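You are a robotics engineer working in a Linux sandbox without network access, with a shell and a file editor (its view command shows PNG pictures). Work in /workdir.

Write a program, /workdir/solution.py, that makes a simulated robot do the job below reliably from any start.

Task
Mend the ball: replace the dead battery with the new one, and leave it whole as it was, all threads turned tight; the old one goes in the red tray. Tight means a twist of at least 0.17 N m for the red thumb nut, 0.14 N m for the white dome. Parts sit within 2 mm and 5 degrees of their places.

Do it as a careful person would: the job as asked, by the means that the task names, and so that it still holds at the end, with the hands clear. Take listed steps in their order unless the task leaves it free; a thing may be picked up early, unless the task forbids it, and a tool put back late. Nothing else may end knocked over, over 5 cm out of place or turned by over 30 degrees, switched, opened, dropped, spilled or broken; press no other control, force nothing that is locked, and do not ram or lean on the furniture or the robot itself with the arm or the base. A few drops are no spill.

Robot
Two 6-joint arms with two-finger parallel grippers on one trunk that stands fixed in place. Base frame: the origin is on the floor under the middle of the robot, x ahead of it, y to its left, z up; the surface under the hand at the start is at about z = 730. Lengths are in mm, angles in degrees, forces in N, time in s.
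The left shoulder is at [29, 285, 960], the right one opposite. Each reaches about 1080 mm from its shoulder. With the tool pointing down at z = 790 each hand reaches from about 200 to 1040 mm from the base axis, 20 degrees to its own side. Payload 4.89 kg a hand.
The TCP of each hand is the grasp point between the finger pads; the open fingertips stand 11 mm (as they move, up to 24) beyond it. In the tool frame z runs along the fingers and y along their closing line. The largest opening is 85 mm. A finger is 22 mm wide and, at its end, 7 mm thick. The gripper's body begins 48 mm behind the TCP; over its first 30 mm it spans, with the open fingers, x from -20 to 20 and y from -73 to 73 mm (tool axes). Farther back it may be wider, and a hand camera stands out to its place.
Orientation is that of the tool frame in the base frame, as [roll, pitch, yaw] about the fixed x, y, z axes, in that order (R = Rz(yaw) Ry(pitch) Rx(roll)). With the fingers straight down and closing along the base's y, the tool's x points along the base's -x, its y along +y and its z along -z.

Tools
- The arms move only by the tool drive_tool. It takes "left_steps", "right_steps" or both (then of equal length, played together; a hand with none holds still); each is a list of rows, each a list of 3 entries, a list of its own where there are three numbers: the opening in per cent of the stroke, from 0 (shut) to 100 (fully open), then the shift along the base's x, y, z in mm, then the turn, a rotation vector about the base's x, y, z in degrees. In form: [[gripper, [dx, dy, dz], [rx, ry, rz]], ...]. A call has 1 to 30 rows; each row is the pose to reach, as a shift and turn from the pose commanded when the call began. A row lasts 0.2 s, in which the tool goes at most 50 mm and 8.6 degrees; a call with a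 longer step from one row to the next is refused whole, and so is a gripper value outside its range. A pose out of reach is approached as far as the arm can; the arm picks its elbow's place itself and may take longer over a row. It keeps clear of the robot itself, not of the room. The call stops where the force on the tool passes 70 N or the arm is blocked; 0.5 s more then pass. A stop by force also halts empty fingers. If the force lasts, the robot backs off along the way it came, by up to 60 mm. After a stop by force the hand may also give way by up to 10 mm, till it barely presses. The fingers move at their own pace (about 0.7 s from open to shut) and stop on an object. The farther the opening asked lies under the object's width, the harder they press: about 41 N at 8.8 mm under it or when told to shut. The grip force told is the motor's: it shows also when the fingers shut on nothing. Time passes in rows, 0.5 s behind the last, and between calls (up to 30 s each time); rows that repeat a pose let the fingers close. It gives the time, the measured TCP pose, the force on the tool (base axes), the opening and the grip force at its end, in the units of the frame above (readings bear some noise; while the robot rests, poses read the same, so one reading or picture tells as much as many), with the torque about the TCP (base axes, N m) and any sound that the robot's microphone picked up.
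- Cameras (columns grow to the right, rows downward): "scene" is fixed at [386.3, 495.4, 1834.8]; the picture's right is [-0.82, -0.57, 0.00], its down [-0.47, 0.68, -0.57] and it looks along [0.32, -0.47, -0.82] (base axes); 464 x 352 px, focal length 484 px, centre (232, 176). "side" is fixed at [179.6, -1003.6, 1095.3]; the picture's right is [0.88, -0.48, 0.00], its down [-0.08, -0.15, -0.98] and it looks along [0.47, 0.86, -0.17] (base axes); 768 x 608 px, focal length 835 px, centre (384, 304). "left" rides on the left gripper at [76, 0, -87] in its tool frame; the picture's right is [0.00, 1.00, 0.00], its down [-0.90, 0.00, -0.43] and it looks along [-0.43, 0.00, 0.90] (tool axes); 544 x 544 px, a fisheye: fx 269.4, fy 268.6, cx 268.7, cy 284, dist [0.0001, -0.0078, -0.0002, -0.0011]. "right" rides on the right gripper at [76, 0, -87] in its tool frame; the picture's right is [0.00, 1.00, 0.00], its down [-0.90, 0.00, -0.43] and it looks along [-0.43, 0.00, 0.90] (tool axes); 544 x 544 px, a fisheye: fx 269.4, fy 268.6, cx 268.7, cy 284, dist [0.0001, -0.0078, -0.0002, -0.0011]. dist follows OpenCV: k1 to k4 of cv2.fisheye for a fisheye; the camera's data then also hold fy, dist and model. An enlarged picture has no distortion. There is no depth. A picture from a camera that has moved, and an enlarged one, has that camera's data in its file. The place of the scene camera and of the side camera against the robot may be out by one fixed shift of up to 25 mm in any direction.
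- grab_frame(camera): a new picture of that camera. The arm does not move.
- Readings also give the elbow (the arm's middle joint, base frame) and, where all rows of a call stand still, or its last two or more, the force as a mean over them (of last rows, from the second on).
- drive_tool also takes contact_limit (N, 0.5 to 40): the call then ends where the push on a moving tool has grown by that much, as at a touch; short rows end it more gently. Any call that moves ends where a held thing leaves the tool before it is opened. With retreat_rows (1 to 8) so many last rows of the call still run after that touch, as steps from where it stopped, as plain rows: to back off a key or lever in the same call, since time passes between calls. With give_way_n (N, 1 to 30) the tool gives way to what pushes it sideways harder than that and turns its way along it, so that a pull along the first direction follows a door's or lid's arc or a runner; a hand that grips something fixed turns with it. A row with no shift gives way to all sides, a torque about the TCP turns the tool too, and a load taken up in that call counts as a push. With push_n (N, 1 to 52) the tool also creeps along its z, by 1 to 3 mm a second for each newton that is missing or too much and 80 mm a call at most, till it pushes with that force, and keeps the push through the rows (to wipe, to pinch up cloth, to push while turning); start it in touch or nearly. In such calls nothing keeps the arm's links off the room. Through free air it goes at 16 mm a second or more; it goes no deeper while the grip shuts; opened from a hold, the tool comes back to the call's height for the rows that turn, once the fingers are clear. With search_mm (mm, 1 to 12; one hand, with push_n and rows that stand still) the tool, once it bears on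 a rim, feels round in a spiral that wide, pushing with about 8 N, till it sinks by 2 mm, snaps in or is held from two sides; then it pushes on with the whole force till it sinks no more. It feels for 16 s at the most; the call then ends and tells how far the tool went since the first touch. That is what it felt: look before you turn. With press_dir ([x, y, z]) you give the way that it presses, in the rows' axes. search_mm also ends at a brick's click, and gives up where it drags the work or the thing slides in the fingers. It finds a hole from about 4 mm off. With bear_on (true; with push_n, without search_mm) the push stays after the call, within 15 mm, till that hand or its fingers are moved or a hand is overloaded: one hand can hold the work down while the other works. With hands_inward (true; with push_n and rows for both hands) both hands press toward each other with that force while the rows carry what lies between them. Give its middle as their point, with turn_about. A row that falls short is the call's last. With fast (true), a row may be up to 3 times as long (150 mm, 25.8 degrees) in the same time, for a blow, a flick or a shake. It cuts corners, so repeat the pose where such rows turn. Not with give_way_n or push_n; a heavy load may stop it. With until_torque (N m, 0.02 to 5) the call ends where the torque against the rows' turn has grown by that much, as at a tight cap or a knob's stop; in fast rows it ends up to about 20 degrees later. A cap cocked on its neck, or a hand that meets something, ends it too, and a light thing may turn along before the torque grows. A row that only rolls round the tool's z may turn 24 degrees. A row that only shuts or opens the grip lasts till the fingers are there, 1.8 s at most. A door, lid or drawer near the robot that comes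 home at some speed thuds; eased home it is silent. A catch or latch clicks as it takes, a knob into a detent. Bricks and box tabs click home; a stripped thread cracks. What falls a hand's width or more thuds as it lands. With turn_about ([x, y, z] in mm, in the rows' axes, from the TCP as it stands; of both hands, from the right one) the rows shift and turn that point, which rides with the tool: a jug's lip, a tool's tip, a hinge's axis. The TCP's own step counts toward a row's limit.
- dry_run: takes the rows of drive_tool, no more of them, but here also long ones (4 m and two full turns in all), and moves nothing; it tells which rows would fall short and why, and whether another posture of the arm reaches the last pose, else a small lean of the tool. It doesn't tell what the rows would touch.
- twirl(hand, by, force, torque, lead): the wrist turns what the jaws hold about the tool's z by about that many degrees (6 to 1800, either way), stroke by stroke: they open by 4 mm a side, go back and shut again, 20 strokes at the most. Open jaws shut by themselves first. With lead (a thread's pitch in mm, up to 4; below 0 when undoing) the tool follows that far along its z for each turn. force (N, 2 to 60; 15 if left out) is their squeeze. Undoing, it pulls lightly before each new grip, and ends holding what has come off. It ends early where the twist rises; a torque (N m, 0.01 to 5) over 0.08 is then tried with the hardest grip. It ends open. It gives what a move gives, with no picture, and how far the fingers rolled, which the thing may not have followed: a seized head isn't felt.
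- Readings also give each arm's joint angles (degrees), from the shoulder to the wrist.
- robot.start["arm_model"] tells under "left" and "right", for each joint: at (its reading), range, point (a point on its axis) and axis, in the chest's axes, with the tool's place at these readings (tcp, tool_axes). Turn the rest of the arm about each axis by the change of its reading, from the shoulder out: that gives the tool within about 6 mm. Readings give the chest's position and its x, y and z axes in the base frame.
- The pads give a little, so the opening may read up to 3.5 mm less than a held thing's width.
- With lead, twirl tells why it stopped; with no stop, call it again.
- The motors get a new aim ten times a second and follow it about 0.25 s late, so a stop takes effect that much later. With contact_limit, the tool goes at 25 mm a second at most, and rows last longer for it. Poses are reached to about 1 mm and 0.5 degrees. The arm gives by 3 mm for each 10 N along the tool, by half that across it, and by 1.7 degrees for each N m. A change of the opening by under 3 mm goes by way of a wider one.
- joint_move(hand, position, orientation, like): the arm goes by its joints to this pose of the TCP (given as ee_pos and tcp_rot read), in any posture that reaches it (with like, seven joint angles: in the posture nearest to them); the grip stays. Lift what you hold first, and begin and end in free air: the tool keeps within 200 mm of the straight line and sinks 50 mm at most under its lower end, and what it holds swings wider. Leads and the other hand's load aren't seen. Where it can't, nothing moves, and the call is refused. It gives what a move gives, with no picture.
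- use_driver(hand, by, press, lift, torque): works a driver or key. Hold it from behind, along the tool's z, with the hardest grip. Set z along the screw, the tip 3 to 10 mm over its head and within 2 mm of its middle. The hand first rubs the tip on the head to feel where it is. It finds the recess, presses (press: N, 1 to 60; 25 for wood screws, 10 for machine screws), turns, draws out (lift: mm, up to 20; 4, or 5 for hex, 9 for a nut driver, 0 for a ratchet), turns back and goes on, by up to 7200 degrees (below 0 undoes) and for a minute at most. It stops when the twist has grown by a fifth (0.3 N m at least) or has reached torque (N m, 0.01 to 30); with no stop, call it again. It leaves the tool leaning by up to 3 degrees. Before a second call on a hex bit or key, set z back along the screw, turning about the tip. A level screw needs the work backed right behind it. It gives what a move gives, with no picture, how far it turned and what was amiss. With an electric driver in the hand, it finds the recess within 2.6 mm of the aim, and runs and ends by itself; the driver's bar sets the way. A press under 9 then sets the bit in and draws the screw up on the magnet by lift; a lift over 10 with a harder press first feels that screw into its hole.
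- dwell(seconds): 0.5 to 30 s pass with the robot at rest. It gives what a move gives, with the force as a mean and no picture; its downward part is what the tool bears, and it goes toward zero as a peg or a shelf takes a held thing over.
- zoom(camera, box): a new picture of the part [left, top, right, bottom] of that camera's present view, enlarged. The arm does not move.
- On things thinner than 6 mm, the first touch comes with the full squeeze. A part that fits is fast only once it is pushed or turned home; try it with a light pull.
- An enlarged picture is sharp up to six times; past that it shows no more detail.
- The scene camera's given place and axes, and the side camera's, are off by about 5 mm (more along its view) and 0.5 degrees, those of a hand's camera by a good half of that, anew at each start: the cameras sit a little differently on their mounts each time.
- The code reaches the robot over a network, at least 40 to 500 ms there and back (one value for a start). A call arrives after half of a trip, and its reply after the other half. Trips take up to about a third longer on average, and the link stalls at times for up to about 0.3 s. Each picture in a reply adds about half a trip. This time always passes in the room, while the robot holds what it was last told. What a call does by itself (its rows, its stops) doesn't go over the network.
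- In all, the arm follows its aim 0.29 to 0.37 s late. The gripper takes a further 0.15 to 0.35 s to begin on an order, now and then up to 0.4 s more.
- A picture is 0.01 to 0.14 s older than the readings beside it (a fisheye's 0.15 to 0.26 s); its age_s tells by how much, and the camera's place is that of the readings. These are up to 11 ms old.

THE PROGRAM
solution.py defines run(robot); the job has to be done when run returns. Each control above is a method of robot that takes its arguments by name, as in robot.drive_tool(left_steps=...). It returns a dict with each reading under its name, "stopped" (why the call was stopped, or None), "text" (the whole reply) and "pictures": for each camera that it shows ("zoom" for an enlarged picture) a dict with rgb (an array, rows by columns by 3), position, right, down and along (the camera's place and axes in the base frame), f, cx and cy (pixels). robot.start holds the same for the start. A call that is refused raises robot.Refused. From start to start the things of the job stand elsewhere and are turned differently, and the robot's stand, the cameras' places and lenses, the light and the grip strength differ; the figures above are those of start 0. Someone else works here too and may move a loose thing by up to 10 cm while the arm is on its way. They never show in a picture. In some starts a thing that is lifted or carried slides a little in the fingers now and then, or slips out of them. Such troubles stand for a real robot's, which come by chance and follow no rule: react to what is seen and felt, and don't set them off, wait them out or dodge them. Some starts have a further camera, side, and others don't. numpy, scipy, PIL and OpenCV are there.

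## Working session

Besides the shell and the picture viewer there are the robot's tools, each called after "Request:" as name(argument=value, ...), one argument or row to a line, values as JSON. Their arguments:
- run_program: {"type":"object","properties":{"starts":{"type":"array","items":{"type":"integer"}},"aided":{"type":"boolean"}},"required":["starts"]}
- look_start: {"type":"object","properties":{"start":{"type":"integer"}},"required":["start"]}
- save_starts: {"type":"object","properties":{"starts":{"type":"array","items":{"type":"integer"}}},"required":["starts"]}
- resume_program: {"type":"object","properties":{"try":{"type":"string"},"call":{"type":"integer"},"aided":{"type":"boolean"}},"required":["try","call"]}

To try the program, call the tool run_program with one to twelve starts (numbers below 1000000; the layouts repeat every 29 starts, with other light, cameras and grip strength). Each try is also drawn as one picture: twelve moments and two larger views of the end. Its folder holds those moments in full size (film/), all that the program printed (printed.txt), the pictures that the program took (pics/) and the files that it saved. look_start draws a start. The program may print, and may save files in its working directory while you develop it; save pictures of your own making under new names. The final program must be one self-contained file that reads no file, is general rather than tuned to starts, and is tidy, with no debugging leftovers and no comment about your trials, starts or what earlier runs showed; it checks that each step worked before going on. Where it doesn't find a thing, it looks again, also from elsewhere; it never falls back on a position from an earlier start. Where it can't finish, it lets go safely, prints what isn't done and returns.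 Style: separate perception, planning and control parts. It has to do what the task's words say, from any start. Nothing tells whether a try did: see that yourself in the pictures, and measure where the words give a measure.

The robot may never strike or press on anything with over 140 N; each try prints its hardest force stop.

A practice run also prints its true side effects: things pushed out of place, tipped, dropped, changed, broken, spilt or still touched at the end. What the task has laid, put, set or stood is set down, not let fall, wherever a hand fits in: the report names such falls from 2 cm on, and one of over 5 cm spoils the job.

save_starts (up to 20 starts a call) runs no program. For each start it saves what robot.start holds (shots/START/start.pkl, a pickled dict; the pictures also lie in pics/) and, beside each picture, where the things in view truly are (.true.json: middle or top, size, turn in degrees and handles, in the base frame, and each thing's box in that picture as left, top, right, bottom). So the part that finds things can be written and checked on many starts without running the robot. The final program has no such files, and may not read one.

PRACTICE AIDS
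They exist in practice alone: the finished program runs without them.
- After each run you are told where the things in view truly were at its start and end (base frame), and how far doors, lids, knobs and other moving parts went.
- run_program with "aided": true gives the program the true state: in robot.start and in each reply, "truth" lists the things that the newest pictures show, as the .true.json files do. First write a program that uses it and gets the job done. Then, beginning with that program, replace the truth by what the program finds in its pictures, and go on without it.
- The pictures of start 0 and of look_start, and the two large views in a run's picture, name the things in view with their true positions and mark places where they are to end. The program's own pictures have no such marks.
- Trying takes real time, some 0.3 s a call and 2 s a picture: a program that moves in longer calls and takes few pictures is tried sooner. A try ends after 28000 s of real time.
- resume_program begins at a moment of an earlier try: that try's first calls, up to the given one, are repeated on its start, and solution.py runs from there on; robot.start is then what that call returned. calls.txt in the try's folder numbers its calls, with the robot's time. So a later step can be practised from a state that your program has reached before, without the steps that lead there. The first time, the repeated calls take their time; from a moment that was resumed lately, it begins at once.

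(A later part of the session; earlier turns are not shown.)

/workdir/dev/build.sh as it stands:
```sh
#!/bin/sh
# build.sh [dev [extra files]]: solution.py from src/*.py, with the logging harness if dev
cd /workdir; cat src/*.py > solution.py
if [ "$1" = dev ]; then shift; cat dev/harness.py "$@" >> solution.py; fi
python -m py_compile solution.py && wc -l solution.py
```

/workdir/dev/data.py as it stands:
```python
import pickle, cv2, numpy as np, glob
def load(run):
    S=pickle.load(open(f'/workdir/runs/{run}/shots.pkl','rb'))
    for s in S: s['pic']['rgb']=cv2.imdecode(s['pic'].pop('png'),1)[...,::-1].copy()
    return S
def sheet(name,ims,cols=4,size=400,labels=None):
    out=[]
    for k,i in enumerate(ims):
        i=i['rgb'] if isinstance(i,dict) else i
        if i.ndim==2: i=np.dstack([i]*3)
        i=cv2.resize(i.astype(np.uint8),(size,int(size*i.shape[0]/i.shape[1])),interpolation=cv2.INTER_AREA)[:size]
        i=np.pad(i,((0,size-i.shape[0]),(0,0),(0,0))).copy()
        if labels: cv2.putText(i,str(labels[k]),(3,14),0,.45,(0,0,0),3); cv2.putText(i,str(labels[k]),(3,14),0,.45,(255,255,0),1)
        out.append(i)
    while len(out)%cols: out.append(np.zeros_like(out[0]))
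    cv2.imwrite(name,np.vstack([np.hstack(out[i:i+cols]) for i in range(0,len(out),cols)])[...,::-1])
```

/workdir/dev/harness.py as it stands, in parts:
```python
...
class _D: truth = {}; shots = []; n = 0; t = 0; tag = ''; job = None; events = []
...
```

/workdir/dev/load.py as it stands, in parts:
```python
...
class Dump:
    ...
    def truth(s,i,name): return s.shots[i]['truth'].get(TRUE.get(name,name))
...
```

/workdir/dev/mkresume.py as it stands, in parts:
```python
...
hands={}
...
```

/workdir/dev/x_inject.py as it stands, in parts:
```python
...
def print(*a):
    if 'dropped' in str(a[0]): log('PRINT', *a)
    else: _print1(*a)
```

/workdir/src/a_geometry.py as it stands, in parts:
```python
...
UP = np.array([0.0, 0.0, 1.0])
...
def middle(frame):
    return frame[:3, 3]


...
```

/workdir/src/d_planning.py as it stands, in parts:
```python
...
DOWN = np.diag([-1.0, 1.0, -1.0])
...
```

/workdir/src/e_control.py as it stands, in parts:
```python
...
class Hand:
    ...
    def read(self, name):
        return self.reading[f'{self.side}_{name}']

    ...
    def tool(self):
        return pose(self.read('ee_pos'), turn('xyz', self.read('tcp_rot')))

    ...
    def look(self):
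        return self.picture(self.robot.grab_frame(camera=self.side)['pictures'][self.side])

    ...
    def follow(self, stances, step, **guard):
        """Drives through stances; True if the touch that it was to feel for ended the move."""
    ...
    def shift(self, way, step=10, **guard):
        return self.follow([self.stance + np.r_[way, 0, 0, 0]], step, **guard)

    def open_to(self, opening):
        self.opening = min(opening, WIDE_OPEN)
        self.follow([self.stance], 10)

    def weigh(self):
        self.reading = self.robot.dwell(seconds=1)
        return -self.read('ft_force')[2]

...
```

Request:
run_program(
  starts=[100,101,102,103,104,105,106,107,108,109,110,111],
  aided=true,
)

```text
start 100: the program ran to its end; ended at 1100 s after 297 calls; force stops 0; side effects: none; picture: runs/025_start100/film.png
truly, at the start (base frame, mm): new battery middle [682.0, 166.0, 744.0], turned -123.0 degrees; white dome middle [771.0, -60.0, 836.0], turned -90.0 degrees; ball scrap top [771.0, -240.0, 734.0], turned -90.0 degrees; blue plug middle [601.0, 319.0, 736.0], turned 90.0 degrees; yellow plug middle [646.0, 309.0, 736.0], turned 90.0 degrees; grey plug middle [691.0, 324.0, 736.0], turned -90.0 degrees; green plug middle [736.0, 313.0, 736.0], turned 90.0 degrees; blue blade fuse middle [560.0, -468.0, 749.0], turned 0.0 degrees; ball robot middle [771.0, -60.0, 790.0], turned -90.0 degrees; red tray middle [771.0, -240.0, 744.0], turned -90.0 degrees; grey terminal plug middle [612.0, -468.0, 748.0], turned -90.0 degrees; plug-in relay middle [668.0, -468.0, 752.0], turned 0.0 degrees
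truly, at the end (base frame, mm): new battery middle [743.0, -61.0, 805.0], turned -88.0 degrees; white dome middle [771.0, -60.0, 836.0], turned -76.0 degrees; dead battery middle [770.0, -239.0, 748.0], turned -90.0 degrees; ball scrap top [771.0, -240.0, 734.0], turned -90.0 degrees; blue blade fuse middle [560.0, -468.0, 749.0], turned 0.0 degrees; grey terminal plug middle [612.0, -468.0, 748.0], turned -90.0 degrees; green terminal plug middle [558.0, -522.0, 748.0], turned -90.0 degrees; round buzzer middle [614.0, -522.0, 749.0], turned -90.0 degrees; plug-in relay middle [668.0, -468.0, 752.0], turned 0.0 degrees; blue plug middle [601.0, 319.0, 736.0], turned 90.0 degrees; kitting plate middle [641.0, -495.0, 738.0], turned -90.0 degrees; red blade fuse middle [668.0, -522.0, 749.0], turned 0.0 degrees; yellow plug middle [646.0, 309.0, 736.0], turned 90.0 degrees; grey plug middle [691.0, 324.0, 736.0], turned -90.0 degrees; radio controller middle [723.0, -495.0, 747.0], turned -90.0 degrees; green plug middle [736.0, 313.0, 736.0], turned 90.0 degrees
The ball is mended.

start 101: the program ran to its end; ended at 1636 s after 489 calls; force stops 0; side effects: none; picture: runs/025_start101/film.png
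truly, at the start (base frame, mm): new battery middle [718.0, 149.0, 744.0], turned -91.0 degrees; white dome middle [821.0, -10.0, 836.0], turned -90.0 degrees; ball scrap top [821.0, -190.0, 734.0], turned -90.0 degrees; blue blade fuse middle [610.0, -418.0, 749.0], turned 0.0 degrees; grey terminal plug middle [662.0, -418.0, 748.0], turned -90.0 degrees; plug-in relay middle [718.0, -418.0, 752.0], turned 0.0 degrees; round buzzer middle [664.0, -472.0, 749.0], turned -90.0 degrees; green terminal plug middle [608.0, -472.0, 748.0], turned -90.0 degrees; red blade fuse middle [718.0, -472.0, 749.0], turned 0.0 degrees; kitting plate middle [691.0, -445.0, 738.0], turned -90.0 degrees; radio controller middle [773.0, -445.0, 747.0], turned -90.0 degrees; blue plug middle [651.0, 369.0, 736.0], turned 90.0 degrees; red tray middle [821.0, -190.0, 744.0], turned -90.0 degrees; yellow plug middle [696.0, 359.0, 736.0], turned 90.0 degrees
truly, at the end (base frame, mm): new battery middle [793.0, -11.0, 805.0], turned -89.0 degrees; electronics deck middle [821.0, -11.0, 828.0], turned -89.0 degrees; red thumb nut middle [821.0, -10.0, 842.0], turned 161.0 degrees; white dome middle [821.0, -10.0, 836.0], turned 97.0 degrees; dead battery middle [819.0, -190.0, 748.0], turned -90.0 degrees; ball scrap top [821.0, -190.0, 734.0], turned -90.0 degrees; blue blade fuse middle [610.0, -418.0, 749.0], turned 0.0 degrees; green terminal plug middle [608.0, -472.0, 748.0], turned -90.0 degrees; grey terminal plug middle [662.0, -418.0, 748.0], turned -90.0 degrees; round buzzer middle [664.0, -472.0, 749.0], turned -90.0 degrees; blue plug middle [651.0, 369.0, 736.0], turned 90.0 degrees; plug-in relay middle [718.0, -418.0, 752.0], turned 0.0 degrees; kitting plate middle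 [691.0, -445.0, 738.0], turned -90.0 degrees; yellow plug middle [696.0, 359.0, 736.0], turned 90.0 degrees; red blade fuse middle [718.0, -472.0, 749.0], turned 0.0 degrees; grey plug middle [741.0, 374.0, 736.0], turned -90.0 degrees
Trying again: the new battery isn't where it was.
The ball is mended.

start 102: the program ran to its end; ended at 703 s after 198 calls; force stops 0; side effects: ball nut on the floor; picture: runs/025_start102/film.png
truly, at the start (base frame, mm): new battery middle [949.0, 210.0, 744.0], turned 63.0 degrees; white dome middle [871.0, 90.0, 836.0], turned -90.0 degrees; ball scrap top [871.0, -90.0, 734.0], turned -90.0 degrees; blue plug middle [701.0, 469.0, 736.0], turned 90.0 degrees; yellow plug middle [746.0, 459.0, 736.0], turned 90.0 degrees; grey plug middle [791.0, 474.0, 736.0], turned -90.0 degrees; green plug middle [836.0, 463.0, 736.0], turned 90.0 degrees; blue blade fuse middle [660.0, -318.0, 749.0], turned 0.0 degrees; grey terminal plug middle [712.0, -318.0, 748.0], turned -90.0 degrees; green terminal plug middle [658.0, -372.0, 748.0], turned -90.0 degrees; plug-in relay middle [768.0, -318.0, 752.0], turned 0.0 degrees; round buzzer middle [714.0, -372.0, 749.0], turned -90.0 degrees; kitting plate middle [741.0, -345.0, 738.0], turned -90.0 degrees; red blade fuse middle [768.0, -372.0, 749.0], turned 0.0 degrees
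truly, at the end (base frame, mm): new battery middle [949.0, 210.0, 744.0], turned 63.0 degrees; electronics deck middle [742.0, -40.0, 738.0], turned -119.0 degrees; white dome middle [862.0, 288.0, 767.0], turned -73.0 degrees; dead battery middle [843.0, 90.0, 805.0], turned -89.0 degrees; ball scrap top [871.0, -90.0, 734.0], turned -90.0 degrees; green terminal plug middle [658.0, -372.0, 748.0], turned -90.0 degrees; blue blade fuse middle [660.0, -318.0, 749.0], turned 0.0 degrees; round buzzer middle [714.0, -372.0, 749.0], turned -90.0 degrees; blue plug middle [701.0, 469.0, 736.0], turned 90.0 degrees; grey terminal plug middle [712.0, -318.0, 748.0], turned -90.0 degrees; yellow plug middle [746.0, 459.0, 736.0], turned 90.0 degrees; red blade fuse middle [768.0, -372.0, 749.0], turned 0.0 degrees; kitting plate middle [741.0, -345.0, 738.0], turned -90.0 degrees; plug-in relay middle [768.0, -318.0, 752.0], turned 0.0 degrees; grey plug middle [791.0, 474.0, 736.0], turned -90.0 degrees; radio controller middle [823.0, -345.0, 747.0], turned -90.0 degrees
The nut may lie under the deck, so that comes off.
Stopped: the red thumb nut is nowhere to be seen.
Not done: take off the red thumb nut, take off the red thumb nut, take off the deck, put the dead battery in the tray, fit the new battery, fit the deck, fit the red thumb nut, fit the white dome, see that the dead battery lies in the tray.

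start 103: the program ran to its end; ended at 2375 s after 518 calls; force stops 0; side effects: none; picture: runs/025_start103/film.png
truly, at the start (base frame, mm): new battery middle [816.0, 80.0, 744.0], turned -47.0 degrees; white dome middle [821.0, -60.0, 836.0], turned -90.0 degrees; ball scrap top [821.0, -240.0, 734.0], turned -90.0 degrees; blue plug middle [651.0, 319.0, 736.0], turned 90.0 degrees; blue blade fuse middle [610.0, -468.0, 749.0], turned 0.0 degrees; grey terminal plug middle [663.0, -468.0, 748.0], turned -90.0 degrees; yellow plug middle [696.0, 309.0, 736.0], turned 90.0 degrees; plug-in relay middle [718.0, -468.0, 752.0], turned 0.0 degrees; round buzzer middle [664.0, -522.0, 749.0], turned -90.0 degrees; green terminal plug middle [609.0, -522.0, 748.0], turned -90.0 degrees; grey plug middle [741.0, 324.0, 736.0], turned -90.0 degrees; kitting plate middle [691.0, -495.0, 738.0], turned -90.0 degrees; red blade fuse middle [718.0, -522.0, 749.0], turned 0.0 degrees; radio controller middle [773.0, -495.0, 747.0], turned -90.0 degrees; red tray middle [821.0, -240.0, 744.0], turned -90.0 degrees; green plug middle [786.0, 313.0, 736.0], turned 90.0 degrees
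truly, at the end (base frame, mm): new battery middle [793.0, -60.0, 805.0], turned -88.0 degrees; white dome middle [821.0, -59.0, 836.0], turned 84.0 degrees; dead battery middle [820.0, -238.0, 748.0], turned -90.0 degrees; ball scrap top [821.0, -240.0, 734.0], turned -90.0 degrees; blue blade fuse middle [610.0, -468.0, 749.0], turned 0.0 degrees; green terminal plug middle [609.0, -522.0, 748.0], turned -90.0 degrees; grey terminal plug middle [663.0, -468.0, 748.0], turned -90.0 degrees; blue plug middle [636.0, 332.0, 736.0], turned 76.0 degrees; round buzzer middle [664.0, -522.0, 749.0], turned -90.0 degrees; plug-in relay middle [718.0, -468.0, 752.0], turned 0.0 degrees; kitting plate middle [691.0, -495.0, 738.0], turned -90.0 degrees; yellow plug middle [704.0, 343.0, 736.0], turned 174.0 degrees; red blade fuse middle [718.0, -522.0, 749.0], turned 0.0 degrees; grey plug middle [741.0, 324.0, 736.0], turned -90.0 degrees; radio controller middle [773.0, -495.0, 747.0], turned -90.0 degrees; green plug middle [786.0, 313.0, 736.0], turned 90.0 degrees
Trying again: the white dome didn't come off its thread.
Trying again: the white dome didn't come off its thread.
Trying again: the white dome didn't come off its thread.
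Trying again: the white dome didn't come off its thread.
Trying again: the white dome didn't come off its thread.
Trying again: the white dome didn't come off its thread.
Trying again: the white dome didn't come off its thread.
Trying again: the white dome didn't come off its thread.
Trying again: the white dome didn't come off its thread.
Trying again: the white dome didn't come off its thread.
Trying again: the white dome didn't come off its thread.
Trying again: the white dome didn't come off its thread.
The ball is mended.

start 104: the program ran to its end; ended at 1564 s after 421 calls; force stops 0; side effects: none; picture: runs/025_start104/film.png
truly, at the start (base frame, mm): new battery middle [675.0, 174.0, 744.0], turned 89.0 degrees; white dome middle [771.0, 40.0, 836.0], turned -90.0 degrees; ball scrap top [771.0, -140.0, 734.0], turned -90.0 degrees; grey plug middle [691.0, 424.0, 736.0], turned -90.0 degrees; yellow plug middle [646.0, 409.0, 736.0], turned 90.0 degrees; green plug middle [736.0, 413.0, 736.0], turned 90.0 degrees; blue plug middle [601.0, 419.0, 736.0], turned 90.0 degrees; red tray middle [771.0, -140.0, 744.0], turned -90.0 degrees; blue blade fuse middle [560.0, -368.0, 749.0], turned 0.0 degrees; grey terminal plug middle [612.0, -368.0, 748.0], turned -90.0 degrees; plug-in relay middle [668.0, -368.0, 752.0], turned 0.0 degrees; ball robot middle [771.0, 40.0, 790.0], turned -90.0 degrees; kitting plate middle [641.0, -395.0, 738.0], turned -90.0 degrees; round buzzer middle [614.0, -422.0, 749.0], turned -90.0 degrees; green terminal plug middle [558.0, -422.0, 748.0], turned -90.0 degrees; radio controller middle [723.0, -395.0, 747.0], turned -90.0 degrees
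truly, at the end (base frame, mm): new battery middle [743.0, 40.0, 805.0], turned -88.0 degrees; electronics deck middle [771.0, 40.0, 828.0], turned -89.0 degrees; red thumb nut middle [771.0, 40.0, 842.0], turned 80.0 degrees; white dome middle [771.0, 40.0, 836.0], turned 52.0 degrees; dead battery middle [771.0, -140.0, 748.0], turned 90.0 degrees; ball scrap top [771.0, -140.0, 734.0], turned -90.0 degrees; green terminal plug middle [558.0, -422.0, 748.0], turned -90.0 degrees; blue blade fuse middle [560.0, -368.0, 749.0], turned 0.0 degrees; round buzzer middle [614.0, -422.0, 749.0], turned -90.0 degrees; grey terminal plug middle [612.0, -368.0, 748.0], turned -90.0 degrees; blue plug middle [601.0, 419.0, 736.0], turned 90.0 degrees; red blade fuse middle [668.0, -422.0, 749.0], turned 0.0 degrees; plug-in relay middle [668.0, -368.0, 752.0], turned 0.0 degrees; yellow plug middle [646.0, 409.0, 736.0], turned 90.0 degrees; kitting plate middle [641.0, -395.0, 738.0], turned -90.0 degrees; grey plug middle [691.0, 424.0, 736.0], turned -90.0 degrees
The ball is mended.

start 105: the program ran to its end; ended at 1541 s after 468 calls; force stops 0; side effects: none; picture: runs/025_start105/film.png
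truly, at the start (base frame, mm): new battery middle [778.0, 161.0, 744.0], turned -87.0 degrees; white dome middle [771.0, 40.0, 836.0], turned -90.0 degrees; ball scrap top [771.0, -140.0, 734.0], turned -90.0 degrees; blue plug middle [601.0, 419.0, 736.0], turned 90.0 degrees; yellow plug middle [646.0, 409.0, 736.0], turned 90.0 degrees; grey plug middle [691.0, 424.0, 736.0], turned -90.0 degrees; blue blade fuse middle [560.0, -368.0, 749.0], turned 0.0 degrees; grey terminal plug middle [612.0, -368.0, 748.0], turned -90.0 degrees; plug-in relay middle [668.0, -368.0, 752.0], turned 0.0 degrees; green plug middle [736.0, 413.0, 736.0], turned 90.0 degrees; round buzzer middle [614.0, -422.0, 749.0], turned -90.0 degrees; green terminal plug middle [558.0, -422.0, 748.0], turned -90.0 degrees; red blade fuse middle [668.0, -422.0, 749.0], turned 0.0 degrees; kitting plate middle [641.0, -395.0, 738.0], turned -90.0 degrees; radio controller middle [723.0, -395.0, 747.0], turned -90.0 degrees; ball robot middle [771.0, 40.0, 790.0], turned -90.0 degrees
truly, at the end (base frame, mm): new battery middle [743.0, 40.0, 805.0], turned -90.0 degrees; electronics deck middle [840.0, 100.0, 764.0], turned -63.0 degrees; red thumb nut middle [662.0, -68.0, 736.0], turned -101.0 degrees; white dome middle [705.0, 271.0, 767.0], turned 104.0 degrees; dead battery middle [770.0, -140.0, 748.0], turned -90.0 degrees; ball scrap top [771.0, -140.0, 734.0], turned -90.0 degrees; green terminal plug middle [558.0, -422.0, 748.0], turned -90.0 degrees; blue blade fuse middle [560.0, -368.0, 749.0], turned 0.0 degrees; round buzzer middle [614.0, -422.0, 749.0], turned -90.0 degrees; grey terminal plug middle [612.0, -368.0, 748.0], turned -90.0 degrees; blue plug middle [601.0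, 419.0, 736.0], turned 90.0 degrees; red blade fuse middle [668.0, -422.0, 749.0], turned 0.0 degrees; plug-in relay middle [668.0, -368.0, 752.0], turned 0.0 degrees; yellow plug middle [646.0, 409.0, 736.0], turned 90.0 degrees; kitting plate middle [641.0, -395.0, 738.0], turned -90.0 degrees; grey plug middle [691.0, 424.0, 736.0], turned -90.0 degrees
Trying again: the deck isn't where it was.
Trying again: the deck isn't where it was.
Trying again: the deck isn't where it was.
Trying again: the deck isn't where it was.
Trying again: the deck isn't where it was.
Trying again: the deck isn't where it was.
Trying again: the deck isn't where it was.
Trying again: the deck isn't where it was.
Trying again: the deck isn't where it was.
Trying again: the deck isn't where it was.
Trying again: the deck isn't where it was.
Trying again: the deck isn't where it was.
Trying again: the deck isn't where it was.
Trying again: the deck isn't where it was.
Trying again: the deck isn't where it was.
Stopped: all attempts with the deck failed.
Not done: fit the deck, fit the red thumb nut, fit the white dome, see that the dead battery lies in the tray.

start 106: the program ran to its end; ended at 1263 s after 430 calls; force stops 0; side effects: none; picture: runs/025_start106/film.png
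truly, at the start (base frame, mm): new battery middle [780.0, 152.0, 744.0], turned -134.0 degrees; white dome middle [771.0, 40.0, 836.0], turned -90.0 degrees; ball scrap top [771.0, -140.0, 734.0], turned -90.0 degrees; plug-in relay middle [668.0, -368.0, 752.0], turned 0.0 degrees; grey terminal plug middle [613.0, -368.0, 748.0], turned -90.0 degrees; radio controller middle [723.0, -395.0, 747.0], turned -90.0 degrees; blue blade fuse middle [560.0, -368.0, 749.0], turned 0.0 degrees; red blade fuse middle [668.0, -422.0, 749.0], turned 0.0 degrees; round buzzer middle [614.0, -422.0, 749.0], turned -90.0 degrees; kitting plate middle [641.0, -395.0, 738.0], turned -90.0 degrees; green terminal plug middle [559.0, -422.0, 748.0], turned -90.0 degrees; red tray middle [771.0, -140.0, 744.0], turned -90.0 degrees; ball robot middle [771.0, 40.0, 790.0], turned -90.0 degrees; yellow plug middle [646.0, 409.0, 736.0], turned 90.0 degrees; blue plug middle [601.0, 419.0, 736.0], turned 90.0 degrees; grey plug middle [691.0, 424.0, 736.0], turned -90.0 degrees
truly, at the end (base frame, mm): new battery middle [743.0, 40.0, 805.0], turned -89.0 degrees; electronics deck middle [752.0, 213.0, 738.0], turned 87.0 degrees; red thumb nut middle [666.0, -68.0, 736.0], turned -93.0 degrees; white dome middle [687.0, 307.0, 767.0], turned -73.0 degrees; dead battery middle [771.0, -139.0, 748.0], turned 90.0 degrees; ball scrap top [771.0, -140.0, 734.0], turned -90.0 degrees; green terminal plug middle [559.0, -422.0, 748.0], turned -90.0 degrees; blue blade fuse middle [560.0, -368.0, 749.0], turned 0.0 degrees; round buzzer middle [614.0, -422.0, 749.0], turned -90.0 degrees; grey terminal plug middle [613.0, -368.0, 748.0], turned -90.0 degrees; blue plug middle [601.0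, 419.0, 736.0], turned 90.0 degrees; red blade fuse middle [668.0, -422.0, 749.0], turned 0.0 degrees; plug-in relay middle [668.0, -368.0, 752.0], turned 0.0 degrees; yellow plug middle [646.0, 409.0, 736.0], turned 90.0 degrees; kitting plate middle [641.0, -395.0, 738.0], turned -90.0 degrees; grey plug middle [691.0, 424.0, 736.0], turned -90.0 degrees
Trying again: the fingers missed the deck.
Trying again: the fingers missed the deck.
Trying again: the fingers missed the deck.
Trying again: the fingers missed the deck.
Trying again: the fingers missed the deck.
Trying again: the fingers missed the deck.
Trying again: the fingers missed the deck.
Trying again: the fingers missed the deck.
Trying again: the fingers missed the deck.
Trying again: the fingers missed the deck.
Trying again: the fingers missed the deck.
Trying again: the fingers missed the deck.
Trying again: the fingers missed the deck.
Trying again: the fingers missed the deck.
Trying again: the fingers missed the deck.
Stopped: all attempts with the deck failed.
Not done: fit the deck, fit the red thumb nut, fit the white dome, see that the dead battery lies in the tray.

start 107: the program ran to its end; ended at 1337 s after 402 calls; force stops 0; side effects: none; picture: runs/025_start107/film.png
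truly, at the start (base frame, mm): new battery middle [783.0, 271.0, 744.0], turned 54.0 degrees; white dome middle [821.0, 90.0, 836.0], turned -90.0 degrees; ball scrap top [673.0, 227.0, 734.0], turned 71.0 degrees; red tray middle [673.0, 227.0, 744.0], turned 71.0 degrees; yellow plug middle [696.0, 459.0, 736.0], turned 90.0 degrees; blue plug middle [651.0, 469.0, 736.0], turned 90.0 degrees; grey plug middle [741.0, 474.0, 736.0], turned -90.0 degrees; green plug middle [786.0, 463.0, 736.0], turned 90.0 degrees; blue blade fuse middle [610.0, -318.0, 749.0], turned 0.0 degrees; grey terminal plug middle [662.0, -318.0, 748.0], turned -90.0 degrees; plug-in relay middle [718.0, -318.0, 752.0], turned 0.0 degrees; ball robot middle [821.0, 90.0, 790.0], turned -90.0 degrees; green terminal plug middle [608.0, -372.0, 748.0], turned -90.0 degrees; kitting plate middle [691.0, -345.0, 738.0], turned -90.0 degrees; round buzzer middle [664.0, -372.0, 749.0], turned -90.0 degrees; red blade fuse middle [718.0, -372.0, 749.0], turned 0.0 degrees
truly, at the end (base frame, mm): new battery middle [793.0, 89.0, 805.0], turned -88.0 degrees; red thumb nut middle [821.0, 90.0, 842.0], turned 118.0 degrees; white dome middle [821.0, 90.0, 836.0], turned -87.0 degrees; dead battery middle [673.0, 226.0, 742.0], turned 71.0 degrees; ball scrap top [673.0, 227.0, 734.0], turned 71.0 degrees; green terminal plug middle [608.0, -372.0, 748.0], turned -90.0 degrees; blue blade fuse middle [610.0, -318.0, 749.0], turned 0.0 degrees; round buzzer middle [664.0, -372.0, 749.0], turned -90.0 degrees; blue plug middle [651.0, 469.0, 736.0], turned 90.0 degrees; grey terminal plug middle [662.0, -318.0, 748.0], turned -90.0 degrees; yellow plug middle [696.0, 459.0, 736.0], turned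 90.0 degrees; red blade fuse middle [718.0, -372.0, 749.0], turned 0.0 degrees; kitting plate middle [691.0, -345.0, 738.0], turned -90.0 degrees; plug-in relay middle [718.0, -318.0, 752.0], turned 0.0 degrees; grey plug middle [741.0, 474.0, 736.0], turned -90.0 degrees; red tray middle [673.0, 227.0, 744.0], turned 71.0 degrees
The ball is mended.

start 108: the program ran to its end; ended at 1377 s after 427 calls; force stops 0; side effects: none; picture: runs/025_start108/film.png
truly, at the start (base frame, mm): new battery middle [636.0, 51.0, 744.0], turned -50.0 degrees; white dome middle [771.0, -10.0, 836.0], turned -90.0 degrees; ball scrap top [771.0, -190.0, 734.0], turned -90.0 degrees; blue blade fuse middle [560.0, -418.0, 749.0], turned 0.0 degrees; grey terminal plug middle [612.0, -418.0, 748.0], turned -90.0 degrees; plug-in relay middle [668.0, -418.0, 752.0], turned 0.0 degrees; green terminal plug middle [558.0, -472.0, 748.0], turned -90.0 degrees; round buzzer middle [614.0, -472.0, 749.0], turned -90.0 degrees; kitting plate middle [641.0, -445.0, 738.0], turned -90.0 degrees; red blade fuse middle [668.0, -472.0, 749.0], turned 0.0 degrees; radio controller middle [723.0, -445.0, 747.0], turned -90.0 degrees; blue plug middle [601.0, 369.0, 736.0], turned 90.0 degrees; yellow plug middle [646.0, 359.0, 736.0], turned 90.0 degrees; red tray middle [771.0, -190.0, 744.0], turned -90.0 degrees; grey plug middle [691.0, 374.0, 736.0], turned -90.0 degrees; ball robot middle [771.0, -10.0, 790.0], turned -90.0 degrees
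truly, at the end (base frame, mm): new battery middle [743.0, -11.0, 805.0], turned -89.0 degrees; electronics deck middle [771.0, -10.0, 828.0], turned -89.0 degrees; red thumb nut middle [771.0, -10.0, 842.0], turned 114.0 degrees; white dome middle [771.0, -10.0, 836.0], turned -84.0 degrees; dead battery middle [771.0, -190.0, 748.0], turned -91.0 degrees; ball scrap top [771.0, -190.0, 734.0], turned -90.0 degrees; blue blade fuse middle [560.0, -418.0, 749.0], turned 0.0 degrees; green terminal plug middle [558.0, -472.0, 748.0], turned -90.0 degrees; grey terminal plug middle [612.0, -418.0, 748.0], turned -90.0 degrees; round buzzer middle [614.0, -472.0, 749.0], turned -90.0 degrees; blue plug middle [601.0, 369.0, 736.0], turned 90.0 degrees; plug-in relay middle [668.0, -418.0, 752.0], turned 0.0 degrees; red blade fuse middle [668.0, -472.0, 749.0], turned 0.0 degrees; kitting plate middle [641.0, -445.0, 738.0], turned -90.0 degrees; yellow plug middle [646.0, 359.0, 736.0], turned 90.0 degrees; grey plug middle [691.0, 374.0, 736.0], turned -90.0 degrees
Trying again: the fingers missed the red thumb nut.
Trying again: the red thumb nut isn't where it was.
The ball is mended.

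start 109: the program ran to its end; ended at 324 s after 113 calls; force stops 0; side effects: none; picture: runs/025_start109/film.png
truly, at the start (base frame, mm): new battery middle [702.0, 164.0, 744.0], turned 38.0 degrees; white dome middle [771.0, 40.0, 836.0], turned -90.0 degrees; ball scrap top [771.0, -140.0, 734.0], turned -90.0 degrees; plug-in relay middle [668.0, -368.0, 752.0], turned 0.0 degrees; grey terminal plug middle [612.0, -368.0, 748.0], turned -90.0 degrees; green plug middle [736.0, 413.0, 736.0], turned 90.0 degrees; yellow plug middle [646.0, 409.0, 736.0], turned 90.0 degrees; radio controller middle [723.0, -395.0, 747.0], turned -90.0 degrees; grey plug middle [691.0, 424.0, 736.0], turned -90.0 degrees; ball robot middle [771.0, 40.0, 790.0], turned -90.0 degrees; red tray middle [771.0, -140.0, 744.0], turned -90.0 degrees; blue blade fuse middle [560.0, -368.0, 749.0], turned 0.0 degrees; red blade fuse middle [668.0, -422.0, 749.0], turned 0.0 degrees; kitting plate middle [641.0, -395.0, 738.0], turned -90.0 degrees; blue plug middle [601.0, 419.0, 736.0], turned 90.0 degrees; round buzzer middle [614.0, -422.0, 749.0], turned -90.0 degrees
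truly, at the end (base frame, mm): new battery middle [702.0, 164.0, 744.0], turned 38.0 degrees; electronics deck middle [771.0, 40.0, 828.0], turned -89.0 degrees; red thumb nut middle [771.0, 40.0, 842.0], turned -89.0 degrees; white dome middle [775.0, 90.0, 824.0], turned 26.0 degrees; dead battery middle [743.0, 39.0, 805.0], turned -89.0 degrees; ball scrap top [771.0, -140.0, 734.0], turned -90.0 degrees; green terminal plug middle [558.0, -422.0, 748.0], turned -90.0 degrees; blue blade fuse middle [560.0, -368.0, 749.0], turned 0.0 degrees; round buzzer middle [614.0, -422.0, 749.0], turned -90.0 degrees; grey terminal plug middle [612.0, -368.0, 748.0], turned -90.0 degrees; blue plug middle [601.0, 419.0, 736.0], turned 90.0 degrees; red blade fuse middle [668.0, -422.0, 749.0], turned 0.0 degrees; plug-in relay middle [668.0, -368.0, 752.0], turned 0.0 degrees; yellow plug middle [646.0, 409.0, 736.0], turned 90.0 degrees; kitting plate middle [641.0, -395.0, 738.0], turned -90.0 degrees; grey plug middle [691.0, 424.0, 736.0], turned -90.0 degrees
Stopped: the white dome is nowhere to be seen.
Not done: take off the white dome, take off the red thumb nut, take off the deck, put the dead battery in the tray, fit the new battery, fit the deck, fit the red thumb nut, fit the white dome, see that the dead battery lies in the tray.

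start 110: the program ran to its end; ended at 752 s after 201 calls; force stops 0; side effects: ball nut on the floor; picture: runs/025_start110/film.png
truly, at the start (base frame, mm): new battery middle [748.0, 162.0, 744.0], turned -52.0 degrees; white dome middle [871.0, 90.0, 836.0], turned -90.0 degrees; ball scrap top [871.0, -90.0, 734.0], turned -90.0 degrees; blue blade fuse middle [660.0, -318.0, 749.0], turned 0.0 degrees; grey terminal plug middle [712.0, -318.0, 748.0], turned -90.0 degrees; green terminal plug middle [658.0, -372.0, 748.0], turned -90.0 degrees; plug-in relay middle [768.0, -318.0, 752.0], turned 0.0 degrees; round buzzer middle [714.0, -372.0, 749.0], turned -90.0 degrees; red blade fuse middle [768.0, -372.0, 749.0], turned 0.0 degrees; kitting plate middle [741.0, -345.0, 738.0], turned -90.0 degrees; radio controller middle [823.0, -345.0, 747.0], turned -90.0 degrees; red tray middle [871.0, -90.0, 744.0], turned -90.0 degrees
truly, at the end (base frame, mm): new battery middle [748.0, 162.0, 744.0], turned -52.0 degrees; electronics deck middle [746.0, -45.0, 738.0], turned -118.0 degrees; red thumb nut middle [175.0, 191.0, 6.0], turned 57.0 degrees; white dome middle [870.0, 287.0, 767.0], turned -108.0 degrees; dead battery middle [843.0, 89.0, 805.0], turned -89.0 degrees; ball scrap top [871.0, -90.0, 734.0], turned -90.0 degrees; green terminal plug middle [658.0, -372.0, 748.0], turned -90.0 degrees; blue blade fuse middle [660.0, -318.0, 749.0], turned 0.0 degrees; round buzzer middle [714.0, -372.0, 749.0], turned -90.0 degrees; blue plug middle [701.0, 469.0, 736.0], turned 90.0 degrees; grey terminal plug middle [712.0, -318.0, 748.0], turned -90.0 degrees; yellow plug middle [746.0, 459.0, 736.0], turned 90.0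 degrees; red blade fuse middle [768.0, -372.0, 749.0], turned 0.0 degrees; kitting plate middle [741.0, -345.0, 738.0], turned -90.0 degrees; plug-in relay middle [768.0, -318.0, 752.0], turned 0.0 degrees; grey plug middle [791.0, 474.0, 736.0], turned -90.0 degrees
The nut may lie under the deck, so that comes off.
Stopped: the red thumb nut is nowhere to be seen.
Not done: take off the red thumb nut, take off the red thumb nut, take off the deck, put the dead battery in the tray, fit the new battery, fit the deck, fit the red thumb nut, fit the white dome, see that the dead battery lies in the tray.

start 111: the program ran to its end; ended at 278 s after 103 calls; force stops 0; side effects: none; picture: runs/025_start111/film.png
truly, at the start (base frame, mm): new battery middle [787.0, 184.0, 744.0], turned -126.0 degrees; white dome middle [771.0, 40.0, 836.0], turned -90.0 degrees; ball scrap top [771.0, -140.0, 734.0], turned -90.0 degrees; blue blade fuse middle [560.0, -368.0, 749.0], turned 0.0 degrees; grey terminal plug middle [612.0, -368.0, 748.0], turned -90.0 degrees; plug-in relay middle [668.0, -368.0, 752.0], turned 0.0 degrees; green terminal plug middle [558.0, -422.0, 748.0], turned -90.0 degrees; round buzzer middle [614.0, -422.0, 749.0], turned -90.0 degrees; kitting plate middle [641.0, -395.0, 738.0], turned -90.0 degrees; red blade fuse middle [668.0, -422.0, 749.0], turned 0.0 degrees; radio controller middle [723.0, -395.0, 747.0], turned -90.0 degrees; blue plug middle [601.0, 419.0, 736.0], turned 90.0 degrees; red tray middle [771.0, -140.0, 744.0], turned -90.0 degrees; yellow plug middle [646.0, 409.0, 736.0], turned 90.0 degrees; grey plug middle [691.0, 424.0, 736.0], turned -90.0 degrees; green plug middle [736.0, 413.0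, 736.0], turned 90.0 degrees
truly, at the end (base frame, mm): new battery middle [814.0, 248.0, 744.0], turned -122.0 degrees; electronics deck middle [771.0, 40.0, 828.0], turned -89.0 degrees; red thumb nut middle [771.0, 40.0, 842.0], turned -89.0 degrees; white dome middle [764.0, 263.0, 766.0], turned -27.0 degrees; dead battery middle [743.0, 39.0, 805.0], turned -88.0 degrees; ball scrap top [771.0, -140.0, 734.0], turned -90.0 degrees; green terminal plug middle [558.0, -422.0, 748.0], turned -90.0 degrees; blue blade fuse middle [560.0, -368.0, 749.0], turned 0.0 degrees; round buzzer middle [614.0, -422.0, 749.0], turned -90.0 degrees; grey terminal plug middle [612.0, -368.0, 748.0], turned -90.0 degrees; blue plug middle [601.0, 419.0, 736.0], turned 90.0 degrees; red blade fuse middle [668.0, -422.0, 749.0], turned 0.0 degrees; plug-in relay middle [668.0, -368.0, 752.0], turned 0.0 degrees; yellow plug middle [646.0, 409.0, 736.0], turned 90.0 degrees; kitting plate middle [641.0, -395.0, 738.0], turned -90.0 degrees; grey plug middle [691.0, 424.0, 736.0], turned -90.0 degrees
Stopped: the white dome is nowhere to be seen.
Not done: take off the white dome, take off the red thumb nut, take off the deck, put the dead battery in the tray, fit the new battery, fit the deck, fit the red thumb nut, fit the white dome, see that the dead battery lies in the tray.
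```

```bash
cd /workdir
grep -v -E " knob |measure|weight" runs/025_start103/log.txt | sed 's/  */ /g' | cut -c1-210 | head -44; grep -n -E "MOVED (blue|yellow)|INJECT" runs/025_start103/log.txt | cut -c1-170
```

```text
[8 11s] ball [812.9 -63.1 730. ] right [array([-0.2, -1.9]), array([ 4.6, -2.1])]
[38 75s] ball [821.1 -59.7 729.8]
[53 117s] take_off white dome
[56 122s] confirm white dome [24] q 0.79 shift [-0.2 -0.2 0.1] [820.7 -59.9 836. ] err [-0.3 0.1 -0. ] yaw 0.0 tilt 0.1/0 
[58 126s] confirm white dome [25] q 0.75 shift [ 0.2 -0.2 0.1] [821. -59.8 836. ] err [ 0. 0.2 -0. ] yaw 0.0 tilt 0.1/0 
[59 208s] STOP twirl it turns too hard, or the strokes slip, at about 0.83 N m []
[59 208s] twirl -512.0
[61 212s] PRINT Trying again: the white dome didn't come off its thread.
[66 222s] take_off white dome
[69 227s] confirm white dome [28] q 0.84 shift [-0.1 -0.2 0.1] [820.9 -59.5 839. ] err [-0.1 -0.5 0. ] yaw 0.0 tilt 0.2/0 
[71 231s] confirm white dome [29] q 0.73 shift [-0. -0.5 -0. ] [820.9 -59.8 838.9] err [-0.1 -0.8 -0.1] yaw 0.0 tilt 0.2/0 
[72 281s] STOP twirl it turns too hard, or the strokes slip, at about 0.79 N m []
[72 281s] twirl -122.0
[74 285s] PRINT Trying again: the white dome didn't come off its thread.
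[79 297s] take_off white dome
[82 302s] confirm white dome [32] q 0.76 shift [-0.3 0.3 0.2] [820.4 -59.5 838.9] err [-0.6 0.5 -0.1] yaw 0.0 tilt 0.2/0 
[84 305s] confirm white dome [33] q 0.75 shift [0.1 0.2 0.1] [820.8 -59.7 838.8] err [-0.2 0.3 -0.2] yaw 0.0 tilt 0.2/0 
[85 358s] STOP twirl it turns too hard, or the strokes slip, at about 0.75 N m []
[85 358s] twirl -193.0
[87 362s] PRINT Trying again: the white dome didn't come off its thread.
[92 371s] take_off white dome
[95 376s] confirm white dome [36] q 0.91 shift [ 0. -0.2 0.1] [820.8 -60.1 839. ] err [-0.2 -0.1 0. ] yaw 0.0 tilt 0.2/0 
[97 380s] confirm white dome [37] q 0.87 shift [-0.1 -0.2 0. ] [820.6 -60.1 839. ] err [-0.4 -0.1 -0. ] yaw 0.0 tilt 0.2/0 
[98 428s] STOP twirl it turns too hard, or the strokes slip, at about 0.78 N m []
[98 428s] twirl -102.0
[100 432s] PRINT Trying again: the white dome didn't come off its thread.
[105 444s] take_off white dome
[108 450s] confirm white dome [40] q 0.81 shift [-0.1 0.1 0.2] [821.2 -59.7 839. ] err [ 0.2 0.3 -0. ] yaw 0.0 tilt 0.2/0 
[110 454s] confirm white dome [41] q 0.77 shift [-0.3 0.2 0. ] [821. -59.6 838.8] err [ 0. 0.4 -0.2] yaw 0.0 tilt 0.2/0 
[111 506s] STOP twirl it turns too hard, or the strokes slip, at about 0.84 N m []
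[111 506s] twirl -222.0
[113 511s] PRINT Trying again: the white dome didn't come off its thread.
[118 520s] take_off white dome
[121 526s] confirm white dome [44] q 0.92 shift [ 0. -0.3 0.3] [821.1 -59.7 838.9] err [ 0.1 -0.7 -0.1] yaw 0.0 tilt 0.2/0 
[123 530s] confirm white dome [45] q 0.88 shift [ 0.1 -0.3 0.4] [821.1 -59.8 839. ] err [ 0.1 -0.8 -0. ] yaw 0.0 tilt 0.2/0 
[124 575s] STOP twirl it has come off its thread and is still held []
[124 575s] twirl -430.0
[128 580s] INJECT white dome at [ -4.5 11.4 167. ]
[129 582s] MOVED white dome [821.0, -59.0, 882.0] -117.0 -> [821.0, -60.0, 839.0] -119.0 0
[137 601s] PRINT Trying again: dropped white dome.
[146 620s] take_off white dome
[149 626s] confirm white dome [55] q 0.90 shift [ 0. -0.4 0.2] [821. -60.2 839. ] err [ 0. -0.2 -0. ] yaw 0.0 tilt 0.2/0 
[151 629s] confirm white dome [56] q 0.87 shift [ 0.2 -0.3 0.1] [821.2 -60.2 838.9] err [ 0.2 -0.2 -0.1] yaw 0.0 tilt 0.2/0 
[152 693s] twirl -600.0
50:[128 580s] INJECT white dome at [ -4.5  11.4 167. ]
128:[281 1617s] INJECT red thumb nut at [-38.8  38.  124.8]
204:[458 2192s] INJECT white dome at [-19.4  43.4 167.6]
206:[459 2195s]   MOVED blue plug [651.0, 319.0, 736.0] 90.0 -> [636.0, 332.0, 736.0] 76.0 90
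207:[459 2195s]   MOVED yellow plug [696.0, 309.0, 736.0] 90.0 -> [704.0, 343.0, 736.0] 174.0 90
```

```bash
cd /workdir; python - <<'E'
exec(open('/workdir/dev/load.py').read())
D=Dump('025_start103'); last=None
for i,s in enumerate(D.shots):
    t=s['truth'].get('white dome'); b=s['truth'].get('ball robot')
    if t and s['call']<290 and s['tag'].startswith('confirm') and i%2==1:
        print(i,s['call'],t['centre'],t['yaw'],t['tilt'],'ball',b and (b['centre'],b['yaw'],b['tilt']),'hand',middle(s['tool']),Rotation.from_matrix(s['tool'][:3,:3]@DOWN).as_euler('xyz',degrees=True))
print(t)
E
grep -E "twirl" runs/025_start103/log.txt | sed 's/  */ /g; s/it turns too hard, or the strokes slip, at about//' | cut -c1-70 | sed -n 12,40p | tr '\n' ' '; echo; for r in runs/018* runs/022* runs/024* runs/025*; do echo -n "${r#runs/}: "; grep -m1 -B3 -E "come off|too hard" $r/log.txt | grep -E "twirl" | sed 's/  */ /g; s/it has come off.*/off/; s/it turns.*/HARD/; s/twirl//; s/STOP//' | tr '\n' ' '; grep -m1 -A1 -E "come off|too hard" $r/log.txt | tail -1 | sed 's/.*twirl//' | tr '\n' ' '; head -1 $r/log.txt | sed 's/.*ball//; s/\[array.*//; s/  */ /g'; done | cut -c1-110
```

```text
25 58 [821.0, -60.0, 836.0] -90.0 0 ball ([821.0, -60.0, 790.0], -90.0, 0) hand [821.1 -61.1 883.6] [ 0.1  0.1 14.7]
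29 71 [821.0, -59.0, 839.0] 59.0 0 ball ([821.0, -59.0, 790.0], -91.0, 0) hand [821.3 -59.  886.4] [ 0.1  0.  42.9]
33 84 [821.0, -60.0, 839.0] 60.0 0 ball ([821.0, -60.0, 790.0], -90.0, 0) hand [821.3 -59.  885.5] [ -0.3  -0.3 -17.9]
37 97 [821.0, -60.0, 839.0] 58.0 0 ball ([821.0, -60.0, 790.0], -91.0, 0) hand [820.5 -59.5 885.3] [ 0.   0.2 71.7]
41 110 [821.0, -60.0, 839.0] 60.0 0 ball ([821.0, -60.0, 790.0], -90.0, 0) hand [821.3 -60.  886.2] [ -0.1   0.1 -48.4]
45 123 [821.0, -59.0, 839.0] 60.0 0 ball ([821.0, -59.0, 790.0], -90.0, 0) hand [821.9 -58.5 885.2] [  0.    0.1 101.6]
55 149 [821.0, -60.0, 839.0] -119.0 0 ball ([821.0, -60.0, 790.0], -89.0, 0) hand [820.8 -59.8 912.8] [  0.    0.1 104.4]
59 164 [821.0, -60.0, 839.0] 59.0 0 ball ([821.0, -60.0, 790.0], -90.0, 0) hand [819.6 -60.4 912.1] [-0.   0.1 12.6]
63 177 [821.0, -60.0, 839.0] 58.0 0 ball ([821.0, -60.0, 790.0], -90.0, 0) hand [820.  -59.4 912.7] [ 0.   0.  42.5]
67 190 [821.0, -60.0, 839.0] 58.0 0 ball ([821.0, -60.0, 790.0], -90.0, 0) hand [821.2 -60.5 913. ] [ -0.   0. -18.]
71 203 [821.0, -60.0, 839.0] 59.0 0 ball ([821.0, -60.0, 790.0], -90.0, 0) hand [820.5 -59.3 912.4] [ 0.1  0.2 71.6]
75 216 [821.0, -60.0, 839.0] 58.0 0 ball ([821.0, -60.0, 790.0], -90.0, 0) hand [822.  -60.3 913.1] [ -0.1   0.3 -48.6]
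79 229 [821.0, -60.0, 839.0] 59.0 0 ball ([821.0, -60.0, 790.0], -89.0, 0) hand [821.4 -59.6 912.2] [ -0.1  -0.1 101.7]
83 244 [821.0, -60.0, 839.0] 59.0 0 ball ([821.0, -60.0, 790.0], -90.0, 0) hand [821.1 -58.8 912.7] [ 0.   0.  12.5]
93 272 [714.0, 179.0, 767.0] 106.0 0 ball ([821.0, -59.0, 790.0], -89.0, 0) hand [819.8 -58.3 885.7] [-0.  -0.1 17.2]
{'name': 'white dome', 'centre': [821.0, -59.0, 836.0], 'size': [121.0, 121.0, 74.0], 'yaw': 84.0, 'tilt': 0, 'foot_top_z': [799.0, 873.0]}
[124 575s] twirl -430.0 [152 693s] twirl -600.0 [153 768s] STOP twirl  0.86 N m [] [153 768s] twirl -362.0 [167 845s] STOP twirl  0.78 N m [] [167 845s] twirl -167.0 [180 918s] STOP twirl  0.79 N m [] [180 918s] twirl -137.0 [193 994s] STOP twirl  0.82 N m [] [193 994s] twirl -232.0 [206 1066s] STOP twirl  0.76 N m [] [206 1066s] twirl -102.0 [219 1146s] STOP twirl  0.80 N m [] [219 1146s] twirl -222.0 [232 1234s] twirl -611.0 [233 1294s] STOP twirl  0.91 N m [] [233 1294s] twirl -172.0 [247 1354s] STOP twirl it has come off its thread and is still held [] [247 1354s] twirl -331.0 [275 1487s] twirl -870.0 [276 1551s] twirl -720.0 [277 1611s] STOP twirl it has come off its thread and is still held [] [277 1611s] twirl -720.0 [437 2050s] twirl 1050.0 [438 2112s] twirl 900.0 [439 2147s] STOP twirl the twist at the wrist rose to the torque asked [439 2147s] twirl 228.0 [502 2333s] STOP twirl the twist at the wrist rose to the torque asked [502 2333s] twirl 358.0 
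018_start12: [59 163s]   off  -511.0  [808.9 87.7 730. ] left 
018_start15: [59 163s]   off  -511.0  [864.5 89.6 730. ] left 
018_start2: [61 178s]   off  -521.0  [816. -10. 730.] right 
018_start3: [57 159s]   off  -511.0  [817.2 90. 730. ] left 
018_start5: [58 159s]   off  -511.0  [762. 82. 730.] left 
018_start6: [57 156s]   off  -511.0  [815.7 42.3 730. ] left 
018_start7: [58 161s]   off  -511.0  [814. -62. 730.] right 
018_start8: [57 161s]   off  -521.0  [770. -12. 730.] right 
022_start13: [57 173s]   off  -511.0  [760.2 -59.5 730. ] right 
022_start14: [59 183s]   off  -521.0  [818. -12. 730.] right 
022_start16: [58 173s]   off  -511.0  [811.1 -56.3 730. ] right 
022_start17: [57 186s]  -568.0 [58 234s]   HARD  -112.0  [768. 34. 730.] left 
022_start18: [58 172s]   off  -511.0  [760. 38. 730.] left 
022_start19: [58 158s]   off  -511.0  [765.3 39.5 730. ] left 
022_start21: [58 186s]   off  -701.0  [763.5 -10.5 730. ] right 
022_start22: [57 158s]   off  -511.0  [769.2 42. 730. ] left 
022_start23: [57 150s]   off  -511.0  [865.6 89.1 730. ] left 
022_start24: [57 158s]   off  -511.0  [768.3 42.6 730. ] left 
022_start25: [58 181s]   off  -511.0  [864.7 87.3 730. ] left 
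022_start26: [59 176s]   off  -521.0  [818.7 -10.7 730. ] right 
024_start0: [61 193s]   off  -521.0  [815.2 -12.4 730. ] right 
024_start1: [57 179s]   off  -511.0  [766.8 40.4 730. ] left 
024_start10: [63 181s]   off  -521.0  [816. -10. 730.] right 
024_start11: [60 167s]   off  -521.0  [814.8 139.6 730. ] left 
024_start27: [57 163s]   off  -521.0  [770. -12. 730.] right 
024_start28: [58 162s]   off  -511.0  [815.1 90.7 730. ] left 
024_start4: [63 211s]   off  -511.0  [865.2 -62. 730. ] right 
024_start9: [57 158s]   off  -511.0  [767.1 41.3 730. ] left 
025_start100: [57 168s]   off  -511.0  [765.2 -62. 730. ] right 
025_start101: [59 174s]   off  -521.0  [814. -10. 730.] right 
025_start102: [65 183s]   off  -511.0  [867.3 92.7 730. ] left 
025_start103: [59 208s]   HARD  -512.0  [812.9 -63.1 730. ] right 
025_start104: [57 190s]   off  -511.0  [767.1 40.3 730. ] left 
025_start105: [57 185s]   off  -511.0 [1 2s] SHORT [2.8 3.2 0.5 0. 0.1 0.1] [ 620. 170. 1080. 0. -30. 0.]
025_start106: [57 167s]   off  -511.0 [4 5s] SHORT [1.8 0.8 2.9 0.1 0.1 0.2] [ 620. -170. 1080. 0. -30. 0.]
025_start107: [56 164s]   off  -511.0 [1 2s] SHORT [1. 3.8 2.2 0.2 0.1 0. ] [ 620. 170. 1080. 0. -30. 0.]
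025_start108: [59 166s]   off  -521.0  [771.1 -7.7 730. ] right 
025_start109: [57 178s]   off  -511.0 [7 10s] SHORT [0.8 1.7 2.7 0.1 0. 0.2] [ 510. 420.2 1020. 0. 0. 0. ]
025_start110: [57 166s]   off  -511.0  [865.3 88.7 730. ] left 
025_start111: [57 166s]   off  -511.0 [1 2s] SHORT [0.2 0. 3.6 0.1 0. 0.3] [ 620. 170. 1080. 0. -30. 0.]
```

```bash
cd /workdir; cat > dev/x_stop.py <<'E'

def experiment(job):
    h = job.hands[0]
    def state(tag):
        w = h.weigh(); h.look(); t = _D.truth['white dome']; b = _D.truth.get('ball robot', {})
        builtins.print(tag, 'weight %.1f' % w, 'Mz', h.read('moment')[2], 'z %.1f' % h.tool[2, 3], 'w', h.width, 'dome', t['centre'][2], t['yaw'], 'ball', b.get('centre'), b.get('yaw'))
    state('start')
    h.open_to(0); state('shut')
    for k in range(4):
        h.shift(0.6 * UP, 1); state('up')
    for k in range(3):
        h.follow([h.stance + [0, 0, 0, 0, 0, 2]], 1); state('ccw')
    h.shift(5 * UP, 1); state('up5')
E
python dev/mkresume.py 025_start103 71 9 dev/x_stop.py
```

```text
1613 solution.py
resume 025_start103 call 71 last picture at call 71 confirm white dome load None ['white dome', 'red tray', 'new battery']
```

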